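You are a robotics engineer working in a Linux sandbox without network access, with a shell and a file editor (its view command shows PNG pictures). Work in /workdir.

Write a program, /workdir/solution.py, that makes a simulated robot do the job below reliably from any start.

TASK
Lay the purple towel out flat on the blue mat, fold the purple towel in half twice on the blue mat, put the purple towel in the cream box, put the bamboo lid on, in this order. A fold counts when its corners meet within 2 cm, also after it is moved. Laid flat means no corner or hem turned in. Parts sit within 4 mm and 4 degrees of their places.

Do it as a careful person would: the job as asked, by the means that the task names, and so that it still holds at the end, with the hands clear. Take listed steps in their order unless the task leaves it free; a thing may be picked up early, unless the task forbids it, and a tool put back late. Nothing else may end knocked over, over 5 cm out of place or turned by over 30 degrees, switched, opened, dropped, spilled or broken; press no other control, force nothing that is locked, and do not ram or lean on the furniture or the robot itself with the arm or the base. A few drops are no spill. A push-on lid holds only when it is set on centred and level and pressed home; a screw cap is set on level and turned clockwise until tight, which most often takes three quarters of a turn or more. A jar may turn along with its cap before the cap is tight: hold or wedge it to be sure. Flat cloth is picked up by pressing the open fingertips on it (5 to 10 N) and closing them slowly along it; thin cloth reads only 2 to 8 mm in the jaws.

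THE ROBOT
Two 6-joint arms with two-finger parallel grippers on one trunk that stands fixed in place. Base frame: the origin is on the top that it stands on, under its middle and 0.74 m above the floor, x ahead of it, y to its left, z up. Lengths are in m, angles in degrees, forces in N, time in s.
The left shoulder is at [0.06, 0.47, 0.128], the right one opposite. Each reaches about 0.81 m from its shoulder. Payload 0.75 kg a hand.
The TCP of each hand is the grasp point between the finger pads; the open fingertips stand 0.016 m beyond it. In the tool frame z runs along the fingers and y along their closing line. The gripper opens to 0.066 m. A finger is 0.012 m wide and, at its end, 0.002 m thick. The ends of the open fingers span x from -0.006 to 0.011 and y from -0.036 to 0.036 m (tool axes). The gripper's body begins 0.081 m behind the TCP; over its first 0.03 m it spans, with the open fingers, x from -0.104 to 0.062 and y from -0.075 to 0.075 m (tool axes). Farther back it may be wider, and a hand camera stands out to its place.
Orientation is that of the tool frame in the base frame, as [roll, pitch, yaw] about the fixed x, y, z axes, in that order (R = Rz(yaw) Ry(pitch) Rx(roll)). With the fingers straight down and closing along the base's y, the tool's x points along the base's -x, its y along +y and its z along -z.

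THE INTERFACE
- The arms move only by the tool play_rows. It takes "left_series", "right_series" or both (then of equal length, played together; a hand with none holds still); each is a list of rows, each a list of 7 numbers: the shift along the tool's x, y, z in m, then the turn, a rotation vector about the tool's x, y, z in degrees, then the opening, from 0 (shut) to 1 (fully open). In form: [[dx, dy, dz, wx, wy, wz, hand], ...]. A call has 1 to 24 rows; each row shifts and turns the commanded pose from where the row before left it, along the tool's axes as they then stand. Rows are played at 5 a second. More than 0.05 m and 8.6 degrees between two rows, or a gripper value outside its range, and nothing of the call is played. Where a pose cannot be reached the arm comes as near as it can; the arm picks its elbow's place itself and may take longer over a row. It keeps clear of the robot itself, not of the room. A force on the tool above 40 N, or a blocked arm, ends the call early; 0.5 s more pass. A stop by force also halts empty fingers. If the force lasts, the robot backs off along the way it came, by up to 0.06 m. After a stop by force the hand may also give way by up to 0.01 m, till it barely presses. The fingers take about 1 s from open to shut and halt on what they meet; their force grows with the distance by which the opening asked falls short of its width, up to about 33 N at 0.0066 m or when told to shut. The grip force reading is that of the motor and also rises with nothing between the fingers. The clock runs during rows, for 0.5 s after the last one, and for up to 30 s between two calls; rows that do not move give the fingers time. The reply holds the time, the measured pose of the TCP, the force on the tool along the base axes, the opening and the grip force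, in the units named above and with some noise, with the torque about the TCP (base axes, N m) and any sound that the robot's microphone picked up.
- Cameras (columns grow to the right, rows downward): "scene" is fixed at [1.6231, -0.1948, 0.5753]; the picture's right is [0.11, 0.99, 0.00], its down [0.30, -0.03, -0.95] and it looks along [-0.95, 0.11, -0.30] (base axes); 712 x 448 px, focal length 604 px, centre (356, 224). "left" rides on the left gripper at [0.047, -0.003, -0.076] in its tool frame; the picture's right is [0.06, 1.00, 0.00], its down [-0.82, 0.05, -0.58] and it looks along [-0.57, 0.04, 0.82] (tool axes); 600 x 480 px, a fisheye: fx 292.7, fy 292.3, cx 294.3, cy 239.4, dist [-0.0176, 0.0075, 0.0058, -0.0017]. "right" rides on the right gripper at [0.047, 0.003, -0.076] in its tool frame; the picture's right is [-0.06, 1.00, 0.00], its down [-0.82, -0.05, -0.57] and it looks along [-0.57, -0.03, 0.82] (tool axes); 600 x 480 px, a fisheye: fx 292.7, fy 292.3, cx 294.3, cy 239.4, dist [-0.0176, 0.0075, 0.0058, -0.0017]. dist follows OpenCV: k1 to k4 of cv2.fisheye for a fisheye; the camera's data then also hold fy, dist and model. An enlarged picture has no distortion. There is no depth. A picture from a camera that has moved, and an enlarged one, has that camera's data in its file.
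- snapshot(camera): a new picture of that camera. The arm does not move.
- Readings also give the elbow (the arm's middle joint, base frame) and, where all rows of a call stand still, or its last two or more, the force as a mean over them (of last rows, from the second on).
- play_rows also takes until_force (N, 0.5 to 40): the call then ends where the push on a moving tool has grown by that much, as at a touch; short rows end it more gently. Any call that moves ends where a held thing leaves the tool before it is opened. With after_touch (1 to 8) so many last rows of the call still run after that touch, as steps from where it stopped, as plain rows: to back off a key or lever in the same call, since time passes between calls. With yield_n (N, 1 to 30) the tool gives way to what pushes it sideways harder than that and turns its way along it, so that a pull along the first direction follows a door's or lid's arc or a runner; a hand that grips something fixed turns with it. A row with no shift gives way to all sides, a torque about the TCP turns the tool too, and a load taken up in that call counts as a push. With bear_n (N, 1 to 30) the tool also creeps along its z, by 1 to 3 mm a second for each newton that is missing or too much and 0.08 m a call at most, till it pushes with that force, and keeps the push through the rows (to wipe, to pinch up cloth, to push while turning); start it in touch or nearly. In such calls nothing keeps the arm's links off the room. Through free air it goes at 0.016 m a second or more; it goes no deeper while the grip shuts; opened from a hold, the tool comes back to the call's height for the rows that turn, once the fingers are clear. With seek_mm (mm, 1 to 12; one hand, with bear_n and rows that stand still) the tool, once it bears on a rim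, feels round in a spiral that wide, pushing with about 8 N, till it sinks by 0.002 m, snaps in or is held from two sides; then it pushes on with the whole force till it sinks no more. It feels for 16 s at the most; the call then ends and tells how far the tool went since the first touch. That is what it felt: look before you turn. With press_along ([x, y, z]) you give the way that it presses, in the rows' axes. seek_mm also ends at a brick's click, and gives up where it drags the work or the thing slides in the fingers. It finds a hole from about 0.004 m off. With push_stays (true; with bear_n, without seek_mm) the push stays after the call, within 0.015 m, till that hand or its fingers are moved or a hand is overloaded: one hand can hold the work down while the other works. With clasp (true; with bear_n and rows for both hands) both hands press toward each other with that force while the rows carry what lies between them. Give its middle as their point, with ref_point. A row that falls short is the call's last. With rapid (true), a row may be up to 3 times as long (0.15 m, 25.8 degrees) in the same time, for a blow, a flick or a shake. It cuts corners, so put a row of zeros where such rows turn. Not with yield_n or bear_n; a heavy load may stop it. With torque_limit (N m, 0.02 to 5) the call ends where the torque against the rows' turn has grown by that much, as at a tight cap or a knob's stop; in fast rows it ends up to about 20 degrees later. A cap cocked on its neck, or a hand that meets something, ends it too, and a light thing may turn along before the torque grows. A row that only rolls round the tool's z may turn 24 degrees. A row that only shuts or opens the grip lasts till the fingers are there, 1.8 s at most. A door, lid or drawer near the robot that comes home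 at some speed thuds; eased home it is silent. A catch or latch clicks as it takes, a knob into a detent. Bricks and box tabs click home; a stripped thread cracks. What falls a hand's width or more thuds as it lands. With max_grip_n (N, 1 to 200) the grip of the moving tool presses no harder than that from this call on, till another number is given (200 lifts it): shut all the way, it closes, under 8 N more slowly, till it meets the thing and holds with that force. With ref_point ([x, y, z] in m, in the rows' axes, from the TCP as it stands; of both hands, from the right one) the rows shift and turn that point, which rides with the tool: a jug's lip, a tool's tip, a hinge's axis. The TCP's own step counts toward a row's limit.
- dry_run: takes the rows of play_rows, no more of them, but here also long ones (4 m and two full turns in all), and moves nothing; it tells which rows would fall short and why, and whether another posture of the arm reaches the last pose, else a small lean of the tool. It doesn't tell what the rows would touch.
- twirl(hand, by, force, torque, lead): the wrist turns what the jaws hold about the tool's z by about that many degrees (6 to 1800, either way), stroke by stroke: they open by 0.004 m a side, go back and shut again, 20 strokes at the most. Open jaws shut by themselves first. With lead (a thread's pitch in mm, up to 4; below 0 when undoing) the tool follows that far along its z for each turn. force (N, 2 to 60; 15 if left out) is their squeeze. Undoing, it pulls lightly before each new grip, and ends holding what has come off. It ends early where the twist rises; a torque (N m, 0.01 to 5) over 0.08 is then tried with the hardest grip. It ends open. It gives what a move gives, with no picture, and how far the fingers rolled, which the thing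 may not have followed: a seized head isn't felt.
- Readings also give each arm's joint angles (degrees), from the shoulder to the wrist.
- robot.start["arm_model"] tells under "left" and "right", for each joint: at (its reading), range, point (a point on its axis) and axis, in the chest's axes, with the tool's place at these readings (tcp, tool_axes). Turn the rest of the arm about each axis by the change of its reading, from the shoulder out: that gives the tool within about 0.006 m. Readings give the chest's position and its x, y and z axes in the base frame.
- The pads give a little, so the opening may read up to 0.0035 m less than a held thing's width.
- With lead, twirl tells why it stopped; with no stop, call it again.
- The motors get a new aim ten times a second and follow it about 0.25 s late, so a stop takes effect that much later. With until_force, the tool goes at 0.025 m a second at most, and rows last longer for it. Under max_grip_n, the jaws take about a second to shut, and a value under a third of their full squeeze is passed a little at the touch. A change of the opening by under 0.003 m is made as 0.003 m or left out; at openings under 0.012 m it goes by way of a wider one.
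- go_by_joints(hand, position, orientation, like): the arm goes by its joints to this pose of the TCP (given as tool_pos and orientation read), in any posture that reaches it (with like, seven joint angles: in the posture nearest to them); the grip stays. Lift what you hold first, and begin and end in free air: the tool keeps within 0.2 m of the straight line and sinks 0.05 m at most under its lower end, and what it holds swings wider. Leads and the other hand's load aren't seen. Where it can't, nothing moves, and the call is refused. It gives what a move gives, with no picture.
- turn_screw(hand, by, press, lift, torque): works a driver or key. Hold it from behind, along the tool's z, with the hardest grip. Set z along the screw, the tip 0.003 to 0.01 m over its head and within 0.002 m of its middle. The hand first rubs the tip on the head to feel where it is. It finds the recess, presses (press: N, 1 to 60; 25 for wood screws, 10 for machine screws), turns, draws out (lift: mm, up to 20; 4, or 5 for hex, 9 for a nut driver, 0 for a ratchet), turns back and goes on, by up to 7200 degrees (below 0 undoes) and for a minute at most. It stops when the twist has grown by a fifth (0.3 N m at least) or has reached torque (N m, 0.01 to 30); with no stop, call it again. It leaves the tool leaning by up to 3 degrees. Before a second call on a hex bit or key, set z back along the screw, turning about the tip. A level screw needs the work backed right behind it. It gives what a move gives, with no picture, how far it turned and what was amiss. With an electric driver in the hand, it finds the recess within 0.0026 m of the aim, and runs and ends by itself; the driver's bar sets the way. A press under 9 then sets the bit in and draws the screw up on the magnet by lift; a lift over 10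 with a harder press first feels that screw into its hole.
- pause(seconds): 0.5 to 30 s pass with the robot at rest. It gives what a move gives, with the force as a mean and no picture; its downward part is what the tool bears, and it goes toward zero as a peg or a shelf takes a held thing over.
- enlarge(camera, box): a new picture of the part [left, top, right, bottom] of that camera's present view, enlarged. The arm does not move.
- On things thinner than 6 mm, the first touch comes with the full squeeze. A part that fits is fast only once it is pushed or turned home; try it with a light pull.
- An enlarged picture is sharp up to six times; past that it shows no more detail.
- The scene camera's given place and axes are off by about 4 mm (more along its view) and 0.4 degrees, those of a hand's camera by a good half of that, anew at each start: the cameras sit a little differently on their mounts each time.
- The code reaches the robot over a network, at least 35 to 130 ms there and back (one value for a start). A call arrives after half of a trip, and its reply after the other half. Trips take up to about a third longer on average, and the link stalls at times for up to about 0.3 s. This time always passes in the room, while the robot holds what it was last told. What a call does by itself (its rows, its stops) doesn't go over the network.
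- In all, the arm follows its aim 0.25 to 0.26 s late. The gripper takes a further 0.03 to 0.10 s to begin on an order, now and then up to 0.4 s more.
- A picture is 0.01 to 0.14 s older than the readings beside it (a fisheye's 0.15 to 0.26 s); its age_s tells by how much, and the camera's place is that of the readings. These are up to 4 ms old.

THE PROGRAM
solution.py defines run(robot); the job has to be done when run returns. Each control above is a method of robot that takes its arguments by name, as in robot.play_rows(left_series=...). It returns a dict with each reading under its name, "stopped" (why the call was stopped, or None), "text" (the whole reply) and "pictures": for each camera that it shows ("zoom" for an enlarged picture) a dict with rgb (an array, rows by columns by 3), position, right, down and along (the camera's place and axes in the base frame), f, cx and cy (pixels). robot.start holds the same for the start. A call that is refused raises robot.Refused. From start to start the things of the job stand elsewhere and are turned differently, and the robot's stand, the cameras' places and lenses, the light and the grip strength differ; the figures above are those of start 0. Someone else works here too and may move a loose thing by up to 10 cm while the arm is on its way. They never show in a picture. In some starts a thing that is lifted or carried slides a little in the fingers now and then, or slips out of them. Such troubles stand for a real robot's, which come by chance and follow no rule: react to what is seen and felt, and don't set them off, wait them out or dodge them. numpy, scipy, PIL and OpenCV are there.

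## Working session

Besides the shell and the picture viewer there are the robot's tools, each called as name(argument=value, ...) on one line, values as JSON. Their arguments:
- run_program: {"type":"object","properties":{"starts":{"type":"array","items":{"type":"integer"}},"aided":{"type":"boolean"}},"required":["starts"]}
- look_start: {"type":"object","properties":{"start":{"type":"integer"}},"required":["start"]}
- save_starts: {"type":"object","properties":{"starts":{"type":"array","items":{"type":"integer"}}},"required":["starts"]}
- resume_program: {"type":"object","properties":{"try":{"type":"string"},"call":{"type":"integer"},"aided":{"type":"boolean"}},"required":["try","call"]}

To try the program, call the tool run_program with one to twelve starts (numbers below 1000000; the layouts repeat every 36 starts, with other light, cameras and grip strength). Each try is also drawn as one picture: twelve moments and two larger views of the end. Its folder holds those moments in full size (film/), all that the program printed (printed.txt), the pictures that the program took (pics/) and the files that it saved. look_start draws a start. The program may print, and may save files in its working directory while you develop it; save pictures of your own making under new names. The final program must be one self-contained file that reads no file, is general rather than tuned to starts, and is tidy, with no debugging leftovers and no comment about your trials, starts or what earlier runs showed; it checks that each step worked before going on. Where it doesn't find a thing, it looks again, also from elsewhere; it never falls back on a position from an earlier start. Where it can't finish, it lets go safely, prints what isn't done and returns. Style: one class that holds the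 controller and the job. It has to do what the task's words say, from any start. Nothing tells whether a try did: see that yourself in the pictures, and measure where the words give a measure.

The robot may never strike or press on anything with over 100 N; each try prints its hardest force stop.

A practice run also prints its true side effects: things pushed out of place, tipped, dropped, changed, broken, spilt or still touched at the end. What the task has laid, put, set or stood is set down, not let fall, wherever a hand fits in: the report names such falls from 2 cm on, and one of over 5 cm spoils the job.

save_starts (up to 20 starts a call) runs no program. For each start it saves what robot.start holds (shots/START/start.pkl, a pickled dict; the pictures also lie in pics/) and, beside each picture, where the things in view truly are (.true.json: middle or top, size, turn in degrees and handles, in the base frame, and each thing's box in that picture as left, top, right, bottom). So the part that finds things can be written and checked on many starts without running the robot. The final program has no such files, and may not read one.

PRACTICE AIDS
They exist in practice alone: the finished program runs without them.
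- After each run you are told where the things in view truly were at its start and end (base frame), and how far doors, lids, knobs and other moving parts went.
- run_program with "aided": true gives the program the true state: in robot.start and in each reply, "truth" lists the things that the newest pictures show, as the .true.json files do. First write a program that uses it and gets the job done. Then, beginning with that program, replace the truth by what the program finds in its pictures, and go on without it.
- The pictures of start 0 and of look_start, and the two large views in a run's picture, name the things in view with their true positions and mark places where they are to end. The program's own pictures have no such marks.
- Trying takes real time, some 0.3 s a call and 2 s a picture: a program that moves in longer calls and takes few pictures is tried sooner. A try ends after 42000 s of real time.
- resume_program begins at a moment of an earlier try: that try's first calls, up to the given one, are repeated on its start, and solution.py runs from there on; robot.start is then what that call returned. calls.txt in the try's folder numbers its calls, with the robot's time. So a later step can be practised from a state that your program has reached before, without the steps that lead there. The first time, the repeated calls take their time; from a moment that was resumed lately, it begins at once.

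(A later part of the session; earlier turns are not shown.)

run_program(starts=[56,57,58,59], aided=true)

```text
start 56: the program ran to its end; ended at 84 s after 68 calls; force stops 0; side effects: none; picture: runs/096_start56/film.png
truly, at the start (base frame, m): purple towel middle [0.372, 0.386, 0.024], its own corners [[0.365, 0.312, 0.003], [0.477, 0.413, 0.015], [0.262, 0.468, 0.003], [0.398, 0.307, 0.054]], 24% lying open; blue mat top [0.385, 0.055, 0.0], turned 90.0 degrees; cream box top [0.327, -0.303, 0.005], turned 88.0 degrees; cream box middle [0.327, -0.303, 0.028], turned 88.0 degrees; bamboo lid middle [0.387, -0.525, 0.017], turned 89.0 degrees; mirror pan middle [0.319, 0.25, -0.172], turned 90.0 degrees; lamp cover board middle [0.245, 0.25, -0.187], turned 90.0 degrees; tube lamp body middle [0.245, -0.055, -0.144], turned 90.0 degrees
truly, at the end (base frame, m): purple towel middle [0.372, 0.386, 0.024], its own corners [[0.365, 0.312, 0.003], [0.477, 0.413, 0.015], [0.262, 0.468, 0.003], [0.398, 0.307, 0.054]], 24% lying open; blue mat top [0.385, 0.055, 0.0], turned 90.0 degrees; cream box top [0.328, -0.301, 0.005], turned 88.0 degrees; cream box middle [0.328, -0.301, 0.028], turned 88.0 degrees; bamboo lid middle [0.328, -0.3, 0.065], turned 88.0 degrees; plug-in lamp tube middle [0.292, -0.355, -0.177], turned 90.0 degrees; plug-in lamp tube middle [0.292, -0.41, -0.177], turned 90.0 degrees; plug-in lamp tube middle [0.292, -0.3, -0.177], turned 90.0 degrees; plug-in lamp tube middle [0.292, -0.465, -0.177], turned 90.0 degrees; lamp tube board middle [0.245, -0.36, -0.183], turned 90.0 degrees
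FAULT 0 [([0.327, -0.303, 0.028], 88.0, 0), ([0.348, -0.292, 0.072], 88.0, 3)]
Trying again: injected.
closed

start 57: the program ran to its end; ended at 89 s after 77 calls; force stops 0; side effects: none; picture: runs/096_start57/film.png
truly, at the start (base frame, m): purple towel middle [0.402, 0.505, 0.025], its own corners [[0.378, 0.43, 0.003], [0.506, 0.512, 0.005], [0.297, 0.595, 0.003], [0.413, 0.42, 0.053]], 22% lying open; blue mat top [0.385, 0.155, 0.0], turned 90.0 degrees; cream box top [0.336, -0.203, 0.005], turned 89.0 degrees; cream box middle [0.336, -0.203, 0.028], turned 89.0 degrees; bamboo lid middle [0.358, -0.424, 0.017], turned 88.0 degrees
truly, at the end (base frame, m): purple towel middle [0.402, 0.505, 0.025], its own corners [[0.378, 0.43, 0.003], [0.506, 0.512, 0.005], [0.297, 0.595, 0.003], [0.413, 0.42, 0.053]], 22% lying open; blue mat top [0.385, 0.155, 0.0], turned 90.0 degrees; cream box top [0.336, -0.203, 0.005], turned 89.0 degrees; cream box middle [0.336, -0.203, 0.028], turned 89.0 degrees; bamboo lid middle [0.349, -0.287, 0.069], turned 91.0 degrees
FAULT 1 [([0.336, -0.203, 0.028], 89.0, 0), ([0.349, -0.287, 0.069], 91.0, 4)]
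Trying again: injected.
Trying again: the lid is not where it was.
Trying again: the lid is not where it was.
Trying again: the lid is not where it was.
Trying again: the lid is not where it was.
Trying again: the lid is not where it was.
Traceback (most recent call last):
  File "solution.py", line 1516, in run
    try: experiment(j)
         ~~~~~~~~~~^^^
  File "solution.py", line 1531, in experiment
    j.close_box(); j.recover(); print('closed')
    ~~~~~~~~~~~^^
  File "solution.py", line 1341, in close_box
    raise Setback("the lid does not go on")
<run_path>.Setback: the lid does not go on

start 58: the program ran to its end; ended at 102 s after 88 calls; force stops 0; side effects: none; picture: runs/096_start58/film.png
truly, at the start (base frame, m): purple towel middle [0.345, 0.393, 0.024], its own corners [[0.354, 0.308, 0.003], [0.448, 0.424, 0.009], [0.226, 0.425, 0.003], [0.381, 0.298, 0.043]], 24% lying open; blue mat top [0.385, 0.055, 0.0], turned 90.0 degrees; cream box top [0.38, -0.289, 0.005], turned 85.0 degrees; cream box middle [0.38, -0.289, 0.028], turned 85.0 degrees; bamboo lid middle [0.347, -0.518, 0.017], turned 93.0 degrees
truly, at the end (base frame, m): purple towel middle [0.345, 0.393, 0.024], its own corners [[0.354, 0.308, 0.003], [0.448, 0.424, 0.009], [0.226, 0.425, 0.003], [0.381, 0.298, 0.043]], 24% lying open; blue mat top [0.385, 0.055, 0.0], turned 90.0 degrees; cream box top [0.382, -0.287, 0.005], turned 85.0 degrees; cream box middle [0.382, -0.287, 0.028], turned 85.0 degrees; bamboo lid middle [0.383, -0.287, 0.065], turned 85.0 degrees; lamp tube board middle [0.245, -0.36, -0.183], turned 90.0 degrees
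Trying again: the lid is not where it was.
FAULT 2 [([0.38, -0.289, 0.028], 85.0, 0), ([0.4, -0.468, 0.044], 92.0, 18)]
Trying again: injected.
closed

start 59: the program ran to its end; ended at 162 s after 138 calls; force stops 0; side effects: none; picture: runs/096_start59/film.png
truly, at the start (base frame, m): purple towel middle [0.374, 0.404, 0.021], its own corners [[0.356, 0.328, 0.003], [0.49, 0.397, 0.005], [0.294, 0.497, 0.003], [0.369, 0.31, 0.053]], 30% lying open; blue mat top [0.385, 0.055, 0.0], turned 90.0 degrees; cream box top [0.382, -0.29, 0.005], turned 94.0 degrees; cream box middle [0.382, -0.29, 0.028], turned 94.0 degrees; bamboo lid middle [0.378, -0.538, 0.017], turned 94.0 degrees
truly, at the end (base frame, m): purple towel middle [0.374, 0.404, 0.021], its own corners [[0.356, 0.328, 0.003], [0.49, 0.397, 0.005], [0.294, 0.497, 0.003], [0.369, 0.31, 0.053]], 30% lying open; blue mat top [0.385, 0.055, 0.0], turned 90.0 degrees; cream box top [0.387, -0.287, 0.005], turned 94.0 degrees; cream box middle [0.387, -0.287, 0.028], turned 94.0 degrees; bamboo lid middle [0.387, -0.286, 0.065], turned 94.0 degrees; plug-in lamp tube middle [0.292, -0.355, -0.177], turned 90.0 degrees; plug-in lamp tube middle [0.292, -0.41, -0.177], turned 90.0 degrees; plug-in lamp tube middle [0.292, -0.3, -0.177], turned 90.0 degrees; plug-in lamp tube middle [0.292, -0.465, -0.177], turned 90.0 degrees; lamp tube board middle [0.245, -0.36, -0.183], turned 90.0 degrees
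Trying again: the lid is not where it was.
Trying again: the load slipped out of the fingers.
FAULT 3 [([0.382, -0.289, 0.028], 94.0, 0), ([0.345, -0.467, 0.045], 89.0, 17)]
Trying again: injected.
Trying again: the load slipped out of the fingers.
closed
```

```bash
cd /workdir/runs; for s in 57; do sed -n '/FAULT/,$p' 096_start$s/log.txt | grep -E "fit|STEP|SETB|look" | cut -c1-170 | head -24; done; for s in 58 59; do echo == $s; sed -n '/STEP put_lid_on/,/FAULT/p' 096_start$s/log.txt | grep -E "fit|STEP|SETB|lid \(|#.* t" | cut -c1-150 | uniq | head -70; done
```

```text
SETBACK in put_lid_on: injected
STEP recover at #26 t29.9 v8
    #30 look right v8 False [ 0.4 -3.4 -0. ] [-0.7  0.6 -3.8] th [-0.2, 0.1, -0.1, -0.3, 0.9, 3.5] [1.0, -0.0, 0.0] pose [ 0.323 -0.277  0.322 -1.266  0.666  0.433] cpu 0
    #33 look right v9 False [ 1.  -3.6 -0. ] [-0.8  0.5 -3.8] th [-0.2, 0.1, -0.1, -0.3, 0.9, 3.5] [1.0, -0.0, 0.0] pose [ 0.322 -0.215  0.316 -1.382  0.094 -0.17 ] cpu 0
      fit [0.3448, -0.2037, 0.0802] [1.15, -4.66, 3.15] [0.66, 0.59, 0.81, 0.06]
STEP grip_knob at #33 t37.8 v10
    #36 look right v10 False [ 0.8 -3.5 -0.1] [-1.   0.8 -3.5] th [-0.2, 0.1, -0.1, -0.3, 0.9, 3.5] [1.0, -0.0, 0.0] pose [ 0.349 -0.204  0.14   1.396 -3.839  3.686] cpu 
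      fit [0.3493, -0.2159, 0.0697] [0.84, -3.33, 3.13] [0.0, 0.66, 0.56, 0.06]
SETBACK in grip_knob: the lid is not where it was
STEP recover at #36 t41.2 v11
    #40 look right v11 False [ 0.4 -3.4  0. ] [-0.7  0.6 -3.8] th [-0.2, 0.1, -0.1, -0.3, 0.9, 3.5] [1.0, -0.0, 0.0] pose [ 0.323 -0.279  0.314 -1.47   0.088 -0.093] cpu 
    #43 look right v12 False [ 1.  -3.6 -0.1] [-0.8  0.5 -3.8] th [-0.2, 0.1, -0.1, -0.3, 0.9, 3.5] [1.0, -0.0, 0.0] pose [ 0.321 -0.216  0.315 -1.375  0.383  0.14 ] cpu 
      fit [0.3442, -0.2033, 0.0787] [0.88, -3.58, 3.2] [0.69, 0.59, 0.81, 0.06]
STEP grip_knob at #43 t49.1 v13
    #46 look right v13 False [ 0.8 -3.5 -0.1] [-0.9  0.8 -3.5] th [-0.2, 0.1, -0.1, -0.3, 0.9, 3.5] [1.0, -0.0, 0.0] pose [ 0.348 -0.204  0.139  0.726 -3.068  3.573] cpu 
      fit [0.3479, -0.2157, 0.0697] [0.58, -2.73, 2.87] [0.0, 0.66, 0.62, 0.06]
SETBACK in grip_knob: the lid is not where it was
STEP recover at #46 t52.6 v14
    #50 look right v14 False [ 0.5 -3.4  0. ] [-0.7  0.6 -3.8] th [-0.2, 0.1, -0.1, -0.3, 0.9, 3.5] [1.0, -0.0, 0.0] pose [ 0.323 -0.276  0.314 -1.07  -0.212 -0.104] cpu 
    #53 look right v15 False [ 0.9 -3.6 -0.1] [-0.8  0.5 -3.8] th [-0.2, 0.1, -0.1, -0.3, 0.9, 3.5] [1.0, -0.0, 0.0] pose [ 0.322 -0.216  0.318 -1.181 -0.019  0.029] cpu 
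      fit [0.3446, -0.203, 0.0781] [0.85, -3.59, 3.0] [0.72, 0.59, 0.81, 0.03]
STEP grip_knob at #53 t60.6 v16
    #56 look right v16 False [ 0.8 -3.5 -0.1] [-0.9  0.8 -3.5] th [-0.2, 0.1, -0.1, -0.3, 0.9, 3.5] [1.0, -0.0, 0.0] pose [ 0.347 -0.203  0.139  0.631 -2.95   3.482] cpu 
      fit [0.3471, -0.215, 0.0693] [0.23, -2.01, 2.55] [0.0, 0.66, 0.62, 0.06]
== 58
STEP put_lid_on at #5 t5.2 v3
STEP find_box at #5 t5.2 v3
    #6 t7.8 w1 n8 |l [0.2981, 0.4165, 0.2666] [-178.0, -1.7, -178.0] F[6.4, -1.7, 3.4] o0.066 g0.1 |r [0.3119, -0.3065, 0.3227] [179.0, -1.3, -178.3] 
    #8 look right v3 True [3.3 4.9 0.3] [-1.3 -1.2 -1.8] th [0.5, 0.2, -0.2, -1.8, -0.4, 1.8] [-1.0, 6.0, 1.0] pose [ 0.315 -0.302  0.307 -0.112 -0.26
    #9 t10.6 w1 n4 |r [0.3522, -0.2933, 0.3277] [178.7, -1.0, 176.5] F[-6.3, -2.9, -6.3] o0.066 g0.1 
    #11 look right v4 True [3.5 5.  0.2] [-1.3 -1.1 -1.9] th [0.5, 0.3, -0.2, -1.8, -0.5, 1.8] [-0.0, 6.0, 1.0] pose [ 0.356 -0.288  0.312 -5.373  0.2
      fit [0.3798, -0.2856, 0.0543] [-4.37, 0.98, 0.13] [0.56, 1.0, 0.69, 1.0]
      fit [0.3834, -0.287, 0.0531] [-4.56, 0.65, 0.11] [0.44, 1.0, 1.0, 1.0]
    #13 t14.2 w1 n8 |r [0.3803, -0.2912, 0.1259] [178.5, -0.5, 176.0] F[-0.1, 0.6, 2.2] o0.066 g0.1 
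    #15 look right v6 True [ 3.4  4.  -0. ] [-1.3 -1.  -0.8] th [0.4, 0.4, -0.3, -1.7, -0.5, 1.8] [-1.0, 5.0, 1.0] pose [ 0.384 -0.287  0.11  -4.809  
      fit [0.3882, -0.2855, 0.0525] [-5.72, -1.56, -1.08] [0.0, 1.0, 0.38, 0.62]
      fit [0.3838, -0.2863, 0.0551] [-4.77, -0.16, -0.39] [0.0, 1.0, 0.53, 0.62]
    #16 t18.0 w2 n10 |r [0.3094, -0.5208, 0.2755] [178.4, -1.3, -178.7] F[-0.5, 2.0, -4.1] o0.066 g0.1 
    #18 look right v7 False [1.9 0.5 0.8] [-1.8  0.1 -1.6] th [0.4, 0.4, -0.3, -1.7, -0.5, 1.8] [-1.0, 5.0, 1.0] pose [ 0.311 -0.521  0.261 -0.246 -1.
      fit [0.3479, -0.5185, 0.0128] [2.77, 0.11, -0.46] [1.0, 1.0, 0.94, 1.0]
STEP grip_knob at #18 t19.0 v8
      lid ([0.38, -0.289, 0.028], 85.0, 0) ([0.347, -0.518, 0.017], 93.0, 0)
    #19 t21.2 w1 n7 |r [0.3469, -0.5242, 0.0915] [179.1, 1.2, -176.7] F[0.5, -0.8, 2.3] o0.066 g0.2 
    #21 look right v8 False [1.7 1.5 0.5] [-1.5 -0.  -0.6] th [0.4, 0.4, -0.3, -1.7, -0.5, 1.8] [-1.0, 5.0, 1.0] pose [ 0.349 -0.522  0.075  2.671  1.
      fit [0.347, -0.5221, 0.014] [3.26, -0.23, -1.16] [0.0, 0.0, 0.0, 0.0]
SETBACK in grip_knob: the lid is not where it was
SETBACK in put_lid_on: the lid is not where it was
STEP recover at #21 t22.3 v9
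      lid ([0.38, -0.289, 0.028], 85.0, 0) ([0.436, -0.543, 0.017], 93.0, 0)
    #22 t24.5 w1 n8 |r [0.278, -0.363, 0.2465] [178.0, -1.8, -158.5] F[1.0, -1.5, -3.7] o0.066 g0.0 
STEP put_lid_on at #22 t24.5 v9
STEP find_box at #22 t24.5 v9
      lid ([0.38, -0.289, 0.028], 85.0, 0) ([0.436, -0.543, 0.017], 93.0, 0)
    #23 t26.3 w1 n6 |r [0.3605, -0.2881, 0.3327] [178.3, -0.1, 177.4] F[-6.9, -4.2, -5.9] o0.066 g0.1 
    #25 look right v9 True [4.  4.4 0.1] [-1.2 -1.1 -2. ] th [0.4, 0.4, -0.3, -1.7, -0.5, 1.8] [-1.0, 5.0, 1.0] pose [ 0.365 -0.283  0.317 -4.54   1.0
      fit [0.3849, -0.2867, 0.0485] [-4.85, -0.62, -0.16] [0.47, 1.0, 1.0, 1.0]
      fit [0.388, -0.2873, 0.0492] [-4.7, -1.12, -0.16] [1.0, 1.0, 1.0, 1.0]
      lid ([0.38, -0.289, 0.028], 85.0, 0) ([0.436, -0.543, 0.017], 93.0, 0)
    #27 t30.1 w2 n8 |r [0.3811, -0.2917, 0.1253] [178.7, -0.6, 176.3] F[-2.9, -0.9, 1.5] o0.066 g0.0 
    #29 look right v11 True [ 3.6  3.7 -0.2] [-1.3 -1.  -0.8] th [0.4, 0.5, -0.3, -1.7, -0.5, 1.8] [-1.0, 5.0, 1.0] pose [ 0.384 -0.288  0.108 -4.644 
      fit [0.3889, -0.2856, 0.0524] [-5.79, -1.75, -1.14] [0.0, 1.0, 0.41, 0.62]
      fit [0.3837, -0.2864, 0.0552] [-4.81, -0.18, -0.45] [0.0, 1.0, 0.53, 0.62]
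      lid ([0.38, -0.289, 0.028], 85.0, 0) ([0.436, -0.543, 0.017], 93.0, 0)
    #30 t33.8 w2 n10 |r [0.309, -0.5232, 0.2781] [178.0, -1.0, -178.9] F[-0.3, 0.2, -3.9] o0.066 g0.0 
    #32 look right v12 False [ 2.  -0.   0.7] [-1.7  0.1 -1.6] th [0.4, 0.5, -0.3, -1.7, -0.5, 1.8] [-1.0, 5.0, 1.0] pose [ 0.311 -0.523  0.263 -0.584
      lid ([0.38, -0.289, 0.028], 85.0, 0) ([0.436, -0.543, 0.017], 93.0, 0)
    #33 t36.6 w1 n5 |r [0.411, -0.5463, 0.2891] [178.6, 1.2, -175.7] F[-7.0, 2.6, -4.8] o0.066 g0.0 
    #35 look right v13 False [ 2.2  0.7 -0. ] [-1.7  0.1 -1.7] th [0.4, 0.5, -0.3, -1.7, -0.5, 1.8] [-1.0, 5.0, 1.0] pose [ 0.414 -0.546  0.273  2.695
      fit [0.4374, -0.5435, 0.0119] [2.95, 0.13, -0.49] [1.0, 1.0, 1.0, 1.0]
STEP grip_knob at #35 t37.7 v14
      lid ([0.38, -0.289, 0.028], 85.0, 0) ([0.436, -0.543, 0.017], 93.0, 0)
    #36 t40.0 w1 n8 |r [0.437, -0.5425, 0.0892] [178.8, 0.6, -175.6] F[0.9, -1.4, 2.6] o0.066 g0.1 
    #38 look right v14 False [ 1.8  1.5 -0.3] [-1.6 -0.  -0.7] th [0.4, 0.5, -0.3, -1.7, -0.5, 1.8] [-1.0, 5.0, 1.0] pose [ 0.438 -0.541  0.071  3.736
      fit [0.4376, -0.5411, 0.0111] [3.25, 0.02, -0.41] [0.0, 1.0, 0.53, 0.66]
      lid ([0.38, -0.289, 0.028], 85.0, 0) ([0.436, -0.543, 0.017], 93.0, 0)
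    #39 t42.1 w1 n2 |r [0.4361, -0.5421, 0.0366] [179.1, 0.5, -176.3] F[0.6, -1.5, 1.6] o0.066 g0.0 
      lid ([0.38, -0.289, 0.028], 85.0, 0) ([0.436, -0.541, 0.018], 93.0, 0)
    #40 t43.5 w1 n1 |r [0.436, -0.5413, 0.0349] [179.1, 0.4, -176.3] F[1.1, -0.5, 1.5] o0.0234 g26.0 
      lid ([0.38, -0.289, 0.028], 85.0, 0) ([0.383, -0.294, 0.1], 85.0, 1)
    #41 t46.0 w3 n10 |r [0.3823, -0.2942, 0.1175] [178.9, -1.9, 176.2] F[-7.0, -2.7, -3.5] o0.0234 g26.2 
      lid ([0.38, -0.289, 0.028], 85.0, 0) ([0.415, -0.433, 0.099], 84.0, 1)
    #42 t47.4 w2 n4 |r [0.4147, -0.4324, 0.1169] [178.3, -1.6, 175.4] F[6.8, 1.0, -2.7] o0.0234 g25.9 
      lid ([0.38, -0.289, 0.028], 85.0, 0) ([0.4, -0.468, 0.044], 92.0, 18)
    #43 t48.4 w1 n1 |r [0.4152, -0.4325, 0.1183] [178.2, -1.2, 175.6] F[6.0, -0.4, -1.2] o0.0393 g0.1 
      lid ([0.38, -0.289, 0.028], 85.0, 0) ([0.4, -0.468, 0.044], 92.0, 18)
    #44 t49.3 w1 n2 |r [0.4131, -0.4328, 0.1641] [178.3, -1.6, 175.8] F[0.9, -1.6, -3.1] o0.0393 g0.1 
STEP put_lid_on at #60 t68.2 v18
STEP find_box at #60 t68.2 v18
      lid ([0.38, -0.289, 0.028], 85.0, 0) ([0.437, -0.543, 0.017], 94.0, 0)
    #61 t71.2 w2 n12 |r [0.3599, -0.2902, 0.3286] [179.1, 0.0, 177.5] F[-5.9, -3.4, -6.7] o0.066 g0.0 
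    #63 look right v18 True [4.2 4.2 0.1] [-1.2 -1.1 -1.9] th [0.4, 0.5, -0.3, -1.7, -0.5, 1.8] [-1.0, 5.0, 1.0] pose [ 0.365 -0.286  0.313 -4.531  1.
      fit [0.38, -0.2855, 0.0537] [-4.27, 0.9, 0.32] [0.53, 1.0, 0.5, 1.0]
      fit [0.3835, -0.2871, 0.0526] [-4.52, 0.58, 0.3] [0.56, 1.0, 1.0, 1.0]
      lid ([0.38, -0.289, 0.028], 85.0, 0) ([0.437, -0.543, 0.017], 94.0, 0)
    #65 t74.7 w1 n8 |r [0.3779, -0.291, 0.128] [178.9, -0.6, 176.1] F[0.1, -0.1, 3.2] o0.066 g0.0 
== 59
STEP put_lid_on at #5 t5.4 v3
STEP find_box at #5 t5.4 v3
    #6 t8.0 w1 n8 |l [0.3015, 0.4199, 0.2646] [179.5, 0.3, 179.9] F[4.2, -3.1, 3.4] o0.0659 g0.0 |r [0.3058, -0.2917, 0.3241] [177.1, 0.9, 178.3] F[4.
    #8 look right v3 True [ 5.1 -8.9 -0.9] [-3.4  1.2  1.3] th [0.2, 0.2, 0.1, -2.1, 2.7, -1.7] [9.0, 1.0, 1.0] pose [ 0.311 -0.301  0.307 -0.336 -0.2
    #9 t10.8 w1 n4 |r [0.3583, -0.2857, 0.3279] [176.4, 1.8, -178.3] F[-7.5, -3.2, -7.1] o0.0659 g0.1 
    #11 look right v4 True [ 4.7 -7.9 -1. ] [-3.4  1.4  1.3] th [0.3, 0.2, 0.1, -2.2, 2.8, -1.6] [10.0, 1.0, 1.0] pose [ 0.363 -0.293  0.311  3.066  0
      fit [0.3832, -0.2905, 0.0558] [4.06, 0.14, -0.19] [0.88, 1.0, 1.0, 1.0]
      fit [0.3869, -0.2912, 0.053] [4.33, -0.05, -0.18] [0.75, 1.0, 1.0, 1.0]
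    #13 t14.5 w1 n8 |r [0.3842, -0.2852, 0.1282] [176.3, 2.4, -178.1] F[-0.2, 0.8, 3.9] o0.0659 g0.0 
    #15 look right v6 True [ 4.5 -6.7 -1. ] [-3.3  1.6  2.7] th [0.5, 0.2, -0.2, -2.2, 3.1, -1.4] [11.0, 1.0, -0.0] pose [ 0.389 -0.292  0.111  4.689 
      fit [0.3872, -0.2909, 0.0556] [5.19, -1.56, 0.56] [0.0, 0.97, 0.53, 0.31]
      fit [0.3862, -0.2908, 0.0551] [4.22, -0.11, -0.23] [0.0, 1.0, 0.53, 0.59]
    #16 t18.3 w2 n10 |r [0.3105, -0.5228, 0.2747] [178.6, 1.9, 178.2] F[-0.6, 1.5, -5.0] o0.0659 g0.0 
    #18 look right v7 False [ 0.5 -1.8 -0.2] [-1.5  3.4  1.7] th [0.5, 0.2, -0.2, -2.2, 3.1, -1.4] [11.0, 1.0, -0.0] pose [ 0.311 -0.525  0.259 -0.138
    #19 t20.9 w1 n4 |r [0.3529, -0.54, 0.2884] [179.1, 4.2, -179.0] F[-5.8, 2.9, -5.9] o0.0659 g0.1 
    #21 look right v8 False [ 0.5 -1.2 -0.7] [-1.4  3.5  1.6] th [0.5, 0.2, -0.2, -2.2, 3.1, -1.4] [11.0, 1.0, -0.0] pose [ 0.354 -0.541  0.272  2.645
      fit [0.3782, -0.5411, 0.0105] [3.58, -0.06, 0.2] [1.0, 1.0, 1.0, 1.0]
STEP grip_knob at #21 t22.0 v9
      lid ([0.382, -0.29, 0.028], 94.0, 0) ([0.378, -0.538, 0.017], 94.0, 0)
    #22 t24.4 w2 n8 |r [0.3785, -0.5439, 0.0893] [179.2, 4.0, -179.4] F[0.4, -0.3, 3.7] o0.0659 g0.0 
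    #24 look right v9 False [ 0.9  0.2 -0.8] [-1.2  3.4  3. ] th [0.5, 0.2, -0.2, -2.2, 3.1, -1.4] [11.0, 1.0, -0.0] pose [ 0.379 -0.544  0.072  3.65 
      fit [0.3782, -0.5411, 0.0105] [3.58, -0.06, 0.2] [0.0, 0.0, 0.0, 0.0]
SETBACK in grip_knob: the lid is not where it was
SETBACK in put_lid_on: the lid is not where it was
STEP recover at #24 t25.5 v10
      lid ([0.382, -0.29, 0.028], 94.0, 0) ([0.33, -0.516, 0.017], 94.0, 0)
    #25 t28.0 w2 n9 |r [0.2764, -0.3544, 0.2491] [177.2, 1.4, -161.9] F[-0.1, -1.5, -4.0] o0.0659 g0.0 
STEP put_lid_on at #25 t28.0 v10
STEP find_box at #25 t28.0 v10
      lid ([0.382, -0.29, 0.028], 94.0, 0) ([0.33, -0.516, 0.017], 94.0, 0)
    #26 t29.8 w1 n6 |r [0.3577, -0.2856, 0.337] [176.3, 2.5, -176.9] F[-6.4, -4.0, -6.3] o0.0659 g0.1 
    #28 look right v10 True [ 5.2 -7.5 -1. ] [-3.4  1.5  1.2] th [0.5, 0.2, -0.2, -2.2, 3.1, -1.4] [11.0, 1.0, -0.0] pose [ 0.363 -0.293  0.32   4.413
      fit [0.3837, -0.2913, 0.0573] [4.3, -0.68, 0.02] [0.97, 1.0, 1.0, 1.0]
      fit [0.3874, -0.2912, 0.0531] [4.3, -0.68, 0.0] [0.25, 1.0, 1.0, 1.0]
      lid ([0.382, -0.29, 0.028], 94.0, 0) ([0.33, -0.516, 0.017], 94.0, 0)
    #30 t33.4 w1 n8 |r [0.3821, -0.281, 0.1262] [176.3, 2.5, -178.4] F[0.4, 0.2, 3.4] o0.0659 g0.0 
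    #32 look right v12 True [ 4.8 -6.5 -1. ] [-3.3  1.6  2.7] th [0.5, 0.2, -0.3, -2.2, 3.2, -1.4] [11.0, 2.0, -0.0] pose [ 0.387 -0.288  0.109  4.306
      fit [0.385, -0.2893, 0.0543] [4.17, 0.01, -0.23] [0.0, 1.0, 0.53, 0.59]
      fit [0.3857, -0.2907, 0.0551] [4.14, 0.06, -0.37] [0.0, 1.0, 0.53, 0.59]
      lid ([0.382, -0.29, 0.028], 94.0, 0) ([0.33, -0.516, 0.017], 94.0, 0)
    #33 t37.3 w2 n10 |r [0.3125, -0.5227, 0.2728] [178.5, 1.6, 178.3] F[0.0, 0.7, -3.2] o0.0659 g0.1 
    #35 look right v13 False [ 0.5 -1.6 -0.2] [-1.5  3.4  1.6] th [0.5, 0.2, -0.3, -2.2, 3.2, -1.4] [11.0, 2.0, -0.0] pose [ 0.313 -0.525  0.257 -0.04
      fit [0.3314, -0.5184, 0.011] [3.8, -0.05, 0.16] [1.0, 1.0, 0.81, 1.0]
STEP grip_knob at #35 t38.4 v14
      lid ([0.382, -0.29, 0.028], 94.0, 0) ([0.33, -0.516, 0.017], 94.0, 0)
    #36 t40.6 w1 n7 |r [0.3357, -0.5221, 0.0917] [179.2, 4.4, -179.6] F[0.4, 0.1, 3.6] o0.0659 g0.1 
    #38 look right v14 False [ 1.2 -0.3 -0.8] [-1.3  3.3  3. ] th [0.5, 0.2, -0.3, -2.2, 3.2, -1.4] [11.0, 2.0, -0.0] pose [ 0.337 -0.522  0.074  3.47
      fit [0.3313, -0.5172, 0.011] [3.95, -0.09, 0.18] [0.0, 0.94, 0.56, 0.66]
      lid ([0.382, -0.29, 0.028], 94.0, 0) ([0.33, -0.516, 0.017], 94.0, 0)
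    #39 t42.7 w1 n2 |r [0.3291, -0.5192, 0.0365] [179.1, 3.6, -179.5] F[0.2, -0.9, 3.9] o0.0659 g0.0 
      lid ([0.382, -0.29, 0.028], 94.0, 0) ([0.33, -0.518, 0.017], 94.0, 0)
    #40 t44.1 w1 n1 |r [0.3279, -0.5186, 0.0347] [179.0, 3.3, -179.4] F[2.2, -0.9, 2.1] o0.0232 g33.1 
      lid ([0.382, -0.29, 0.028], 94.0, 0) ([0.332, -0.495, 0.017], 93.0, 0)
    #41 t46.3 w2 n9 |r [0.3459, -0.4176, 0.1198] [177.5, 2.2, -178.2] F[2.0, -0.1, 0.1] o0.0 g22.3 stopped in row 6 (right hand): the held thing left 
SETBACK in put_lid_on: the load slipped out of the fingers
STEP recover at #41 t46.3 v15
      lid ([0.382, -0.29, 0.028], 94.0, 0) ([0.332, -0.495, 0.017], 93.0, 0)
    #42 t48.1 w1 n6 |r [0.2748, -0.3519, 0.2518] [177.4, 1.8, -162.0] F[-0.9, -0.5, -4.3] o0.0659 g0.0 
      lid ([0.382, -0.29, 0.028], 94.0, 0) ([0.332, -0.495, 0.017], 93.0, 0)
    #43 t50.1 w1 n7 |r [0.3124, -0.5147, 0.2878] [178.2, 3.9, -177.5] F[-4.9, 1.7, -6.3] o0.0659 g0.0 
    #45 look right v15 False [ 0.5 -1.8 -0.6] [-1.6  3.4  1.6] th [0.5, 0.2, -0.3, -2.2, 3.2, -1.4] [11.0, 2.0, -0.0] pose [ 0.313 -0.516  0.271  4.14
      fit [0.3328, -0.4973, 0.0109] [2.65, -0.18, -0.0] [1.0, 1.0, 0.38, 1.0]
STEP put_lid_on at #45 t51.1 v16
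STEP find_box at #45 t51.1 v16
      lid ([0.382, -0.29, 0.028], 94.0, 0) ([0.332, -0.495, 0.017], 93.0, 0)
    #46 t53.5 w2 n8 |r [0.3622, -0.2871, 0.3287] [177.0, 1.8, -177.1] F[-6.6, -3.8, -6.0] o0.0659 g0.0 
    #48 look right v16 True [ 5.1 -7.3 -0.7] [-3.4  1.5  1.2] th [0.5, 0.2, -0.3, -2.2, 3.1, -1.4] [11.0, 2.0, -0.0] pose [ 0.368 -0.294  0.312  4.191
      fit [0.383, -0.29, 0.0547] [3.94, 0.7, -0.15] [1.0, 1.0, 0.97, 1.0]
      fit [0.3865, -0.2912, 0.0528] [4.3, 0.45, -0.17] [0.69, 1.0, 1.0, 1.0]
      lid ([0.382, -0.29, 0.028], 94.0, 0) ([0.332, -0.495, 0.017], 93.0, 0)
```

```bash
cd /workdir/dev; ls -la | head -80; wc -l core.py sight.py job.py; cat mk.sh
```

```text
total 32036
drwxr-xr-x 2 agent agent     4096 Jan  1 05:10 .
drwxr-xr-x 9 agent agent     4096 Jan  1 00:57 ..
-rw-r--r-- 1 agent agent      569 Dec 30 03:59 awb.py
-rw-r--r-- 1 agent agent     4770 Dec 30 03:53 base.py
-rw-r--r-- 1 agent agent     2110 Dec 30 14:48 cam.py
-rw-r--r-- 1 agent agent     1669 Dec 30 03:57 colstat.py
-rw-r--r-- 1 agent agent    19024 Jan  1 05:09 core.py
-rw-r--r-- 1 agent agent    18630 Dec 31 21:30 core_v10.py
-rw-r--r-- 1 agent agent    18780 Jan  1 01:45 core_v11.py
-rw-r--r-- 1 agent agent    18896 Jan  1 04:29 core_v12.py
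-rw-r--r-- 1 agent agent    19023 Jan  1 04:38 core_v13.py
-rw-r--r-- 1 agent agent    15626 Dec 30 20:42 core_v2.py
-rw-r--r-- 1 agent agent    17848 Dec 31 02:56 core_v5.py
-rw-r--r-- 1 agent agent    17860 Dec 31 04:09 core_v6.py
-rw-r--r-- 1 agent agent    18550 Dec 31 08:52 core_v7.py
-rw-r--r-- 1 agent agent    18568 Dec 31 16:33 core_v8.py
-rw-r--r-- 1 agent agent    18609 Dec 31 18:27 core_v9.py
-rw-r--r-- 1 agent agent     6553 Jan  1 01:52 devjob.py
-rw-r--r-- 1 agent agent     2976 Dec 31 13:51 e1.py
-rw-r--r-- 1 agent agent     1417 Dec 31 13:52 e2.py
-rw-r--r-- 1 agent agent      271 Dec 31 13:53 e3.py
-rw-r--r-- 1 agent agent      701 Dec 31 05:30 e4.py
-rw-r--r-- 1 agent agent     2874 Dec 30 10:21 e5.py
-rw-r--r-- 1 agent agent     2847 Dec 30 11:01 e6.py
-rw-r--r-- 1 agent agent     2428 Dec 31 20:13 e7.py
-rw-r--r-- 1 agent agent     1074 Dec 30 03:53 e_cal.py
-rw-r--r-- 1 agent agent     2814 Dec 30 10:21 ecommon.py
-rw-r--r-- 1 agent agent      300 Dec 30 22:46 ed.py
-rw-r--r-- 1 agent agent     3791 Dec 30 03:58 fit0.py
-rw-r--r-- 1 agent agent 31430292 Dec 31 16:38 g.pkl
-rw-r--r-- 1 agent agent    41868 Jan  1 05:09 job.py
-rw-r--r-- 1 agent agent     4690 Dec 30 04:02 job0.py
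-rw-r--r-- 1 agent agent    41184 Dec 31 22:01 job_closed.py
-rw-r--r-- 1 agent agent    31371 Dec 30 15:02 job_v1.py
-rw-r--r-- 1 agent agent    40144 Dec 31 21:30 job_v10.py
-rw-r--r-- 1 agent agent    41099 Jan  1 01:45 job_v11.py
-rw-r--r-- 1 agent agent    40943 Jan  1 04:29 job_v12.py
-rw-r--r-- 1 agent agent    41736 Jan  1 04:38 job_v13.py
-rw-r--r-- 1 agent agent    32122 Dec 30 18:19 job_v2.py
-rw-r--r-- 1 agent agent    32959 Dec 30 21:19 job_v3.py
-rw-r--r-- 1 agent agent    33789 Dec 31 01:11 job_v4.py
-rw-r--r-- 1 agent agent    35949 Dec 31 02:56 job_v5.py
-rw-r--r-- 1 agent agent    35949 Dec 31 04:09 job_v6.py
-rw-r--r-- 1 agent agent    39761 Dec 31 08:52 job_v7.py
-rw-r--r-- 1 agent agent    40260 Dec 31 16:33 job_v8.py
-rw-r--r-- 1 agent agent    40320 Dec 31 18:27 job_v9.py
-rw-r--r-- 1 agent agent        1 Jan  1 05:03 k.txt
-rwxr-xr-x 1 agent agent      299 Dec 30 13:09 mk.sh
-rw-r--r-- 1 agent agent       45 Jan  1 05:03 plan.json
-rw-r--r-- 1 agent agent    14555 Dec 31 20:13 sight.py
-rw-r--r-- 1 agent agent    14555 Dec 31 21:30 sight_v10.py
-rw-r--r-- 1 agent agent    14555 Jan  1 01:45 sight_v11.py
-rw-r--r-- 1 agent agent    14555 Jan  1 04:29 sight_v12.py
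-rw-r--r-- 1 agent agent    11547 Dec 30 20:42 sight_v2.py
-rw-r--r-- 1 agent agent    11891 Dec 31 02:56 sight_v5.py
-rw-r--r-- 1 agent agent    12960 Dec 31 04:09 sight_v6.py
-rw-r--r-- 1 agent agent    13397 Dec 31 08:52 sight_v7.py
-rw-r--r-- 1 agent agent    13465 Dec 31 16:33 sight_v8.py
-rw-r--r-- 1 agent agent    14555 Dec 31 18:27 sight_v9.py
-rwxr-xr-x 1 agent agent      295 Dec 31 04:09 sum.sh
-rw-r--r-- 1 agent agent      274 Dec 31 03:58 t_a.py
-rw-r--r-- 1 agent agent     1465 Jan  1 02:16 t_all.py
-rw-r--r-- 1 agent agent     1354 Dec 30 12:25 t_box.py
-rw-r--r-- 1 agent agent     1416 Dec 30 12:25 t_box2.py
-rw-r--r-- 1 agent agent      666 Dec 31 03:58 t_bx.py
-rw-r--r-- 1 agent agent     1069 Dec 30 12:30 t_cast.py
-rw-r--r-- 1 agent agent     1011 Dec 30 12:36 t_chk.py
-rw-r--r-- 1 agent agent      498 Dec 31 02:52 t_cl.py
-rw-r--r-- 1 agent agent     1100 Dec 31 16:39 t_dbl.py
-rw-r--r-- 1 agent agent      669 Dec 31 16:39 t_dbl2.py
-rw-r--r-- 1 agent agent      913 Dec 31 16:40 t_dbl3.py
-rw-r--r-- 1 agent agent     1180 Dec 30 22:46 t_edge.py
-rw-r--r-- 1 agent agent     2528 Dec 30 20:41 t_ekf.py
-rw-r--r-- 1 agent agent     2901 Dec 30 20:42 t_ekf2.py
-rw-r--r-- 1 agent agent      669 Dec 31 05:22 t_el.py
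-rw-r--r-- 1 agent agent     2066 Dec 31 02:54 t_f2.py
-rw-r--r-- 1 agent agent     2322 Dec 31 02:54 t_f2b.py
-rw-r--r-- 1 agent agent     1289 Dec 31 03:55 t_f3.py
-rw-r--r-- 1 agent agent     1250 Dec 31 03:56 t_f4.py
  410 core.py
  259 sight.py
  750 job.py
 1419 total
#!/bin/bash
# mk.sh clean | dev [extra]
cd /workdir
if [ "$1" = clean ]; then cat dev/core.py dev/sight.py dev/job.py > solution.py; else cat dev/core.py dev/sight.py dev/job.py dev/devjob.py $2 > solution.py; fi
python -m py_compile solution.py && python -m pyflakes solution.py 2>/dev/null | head
```

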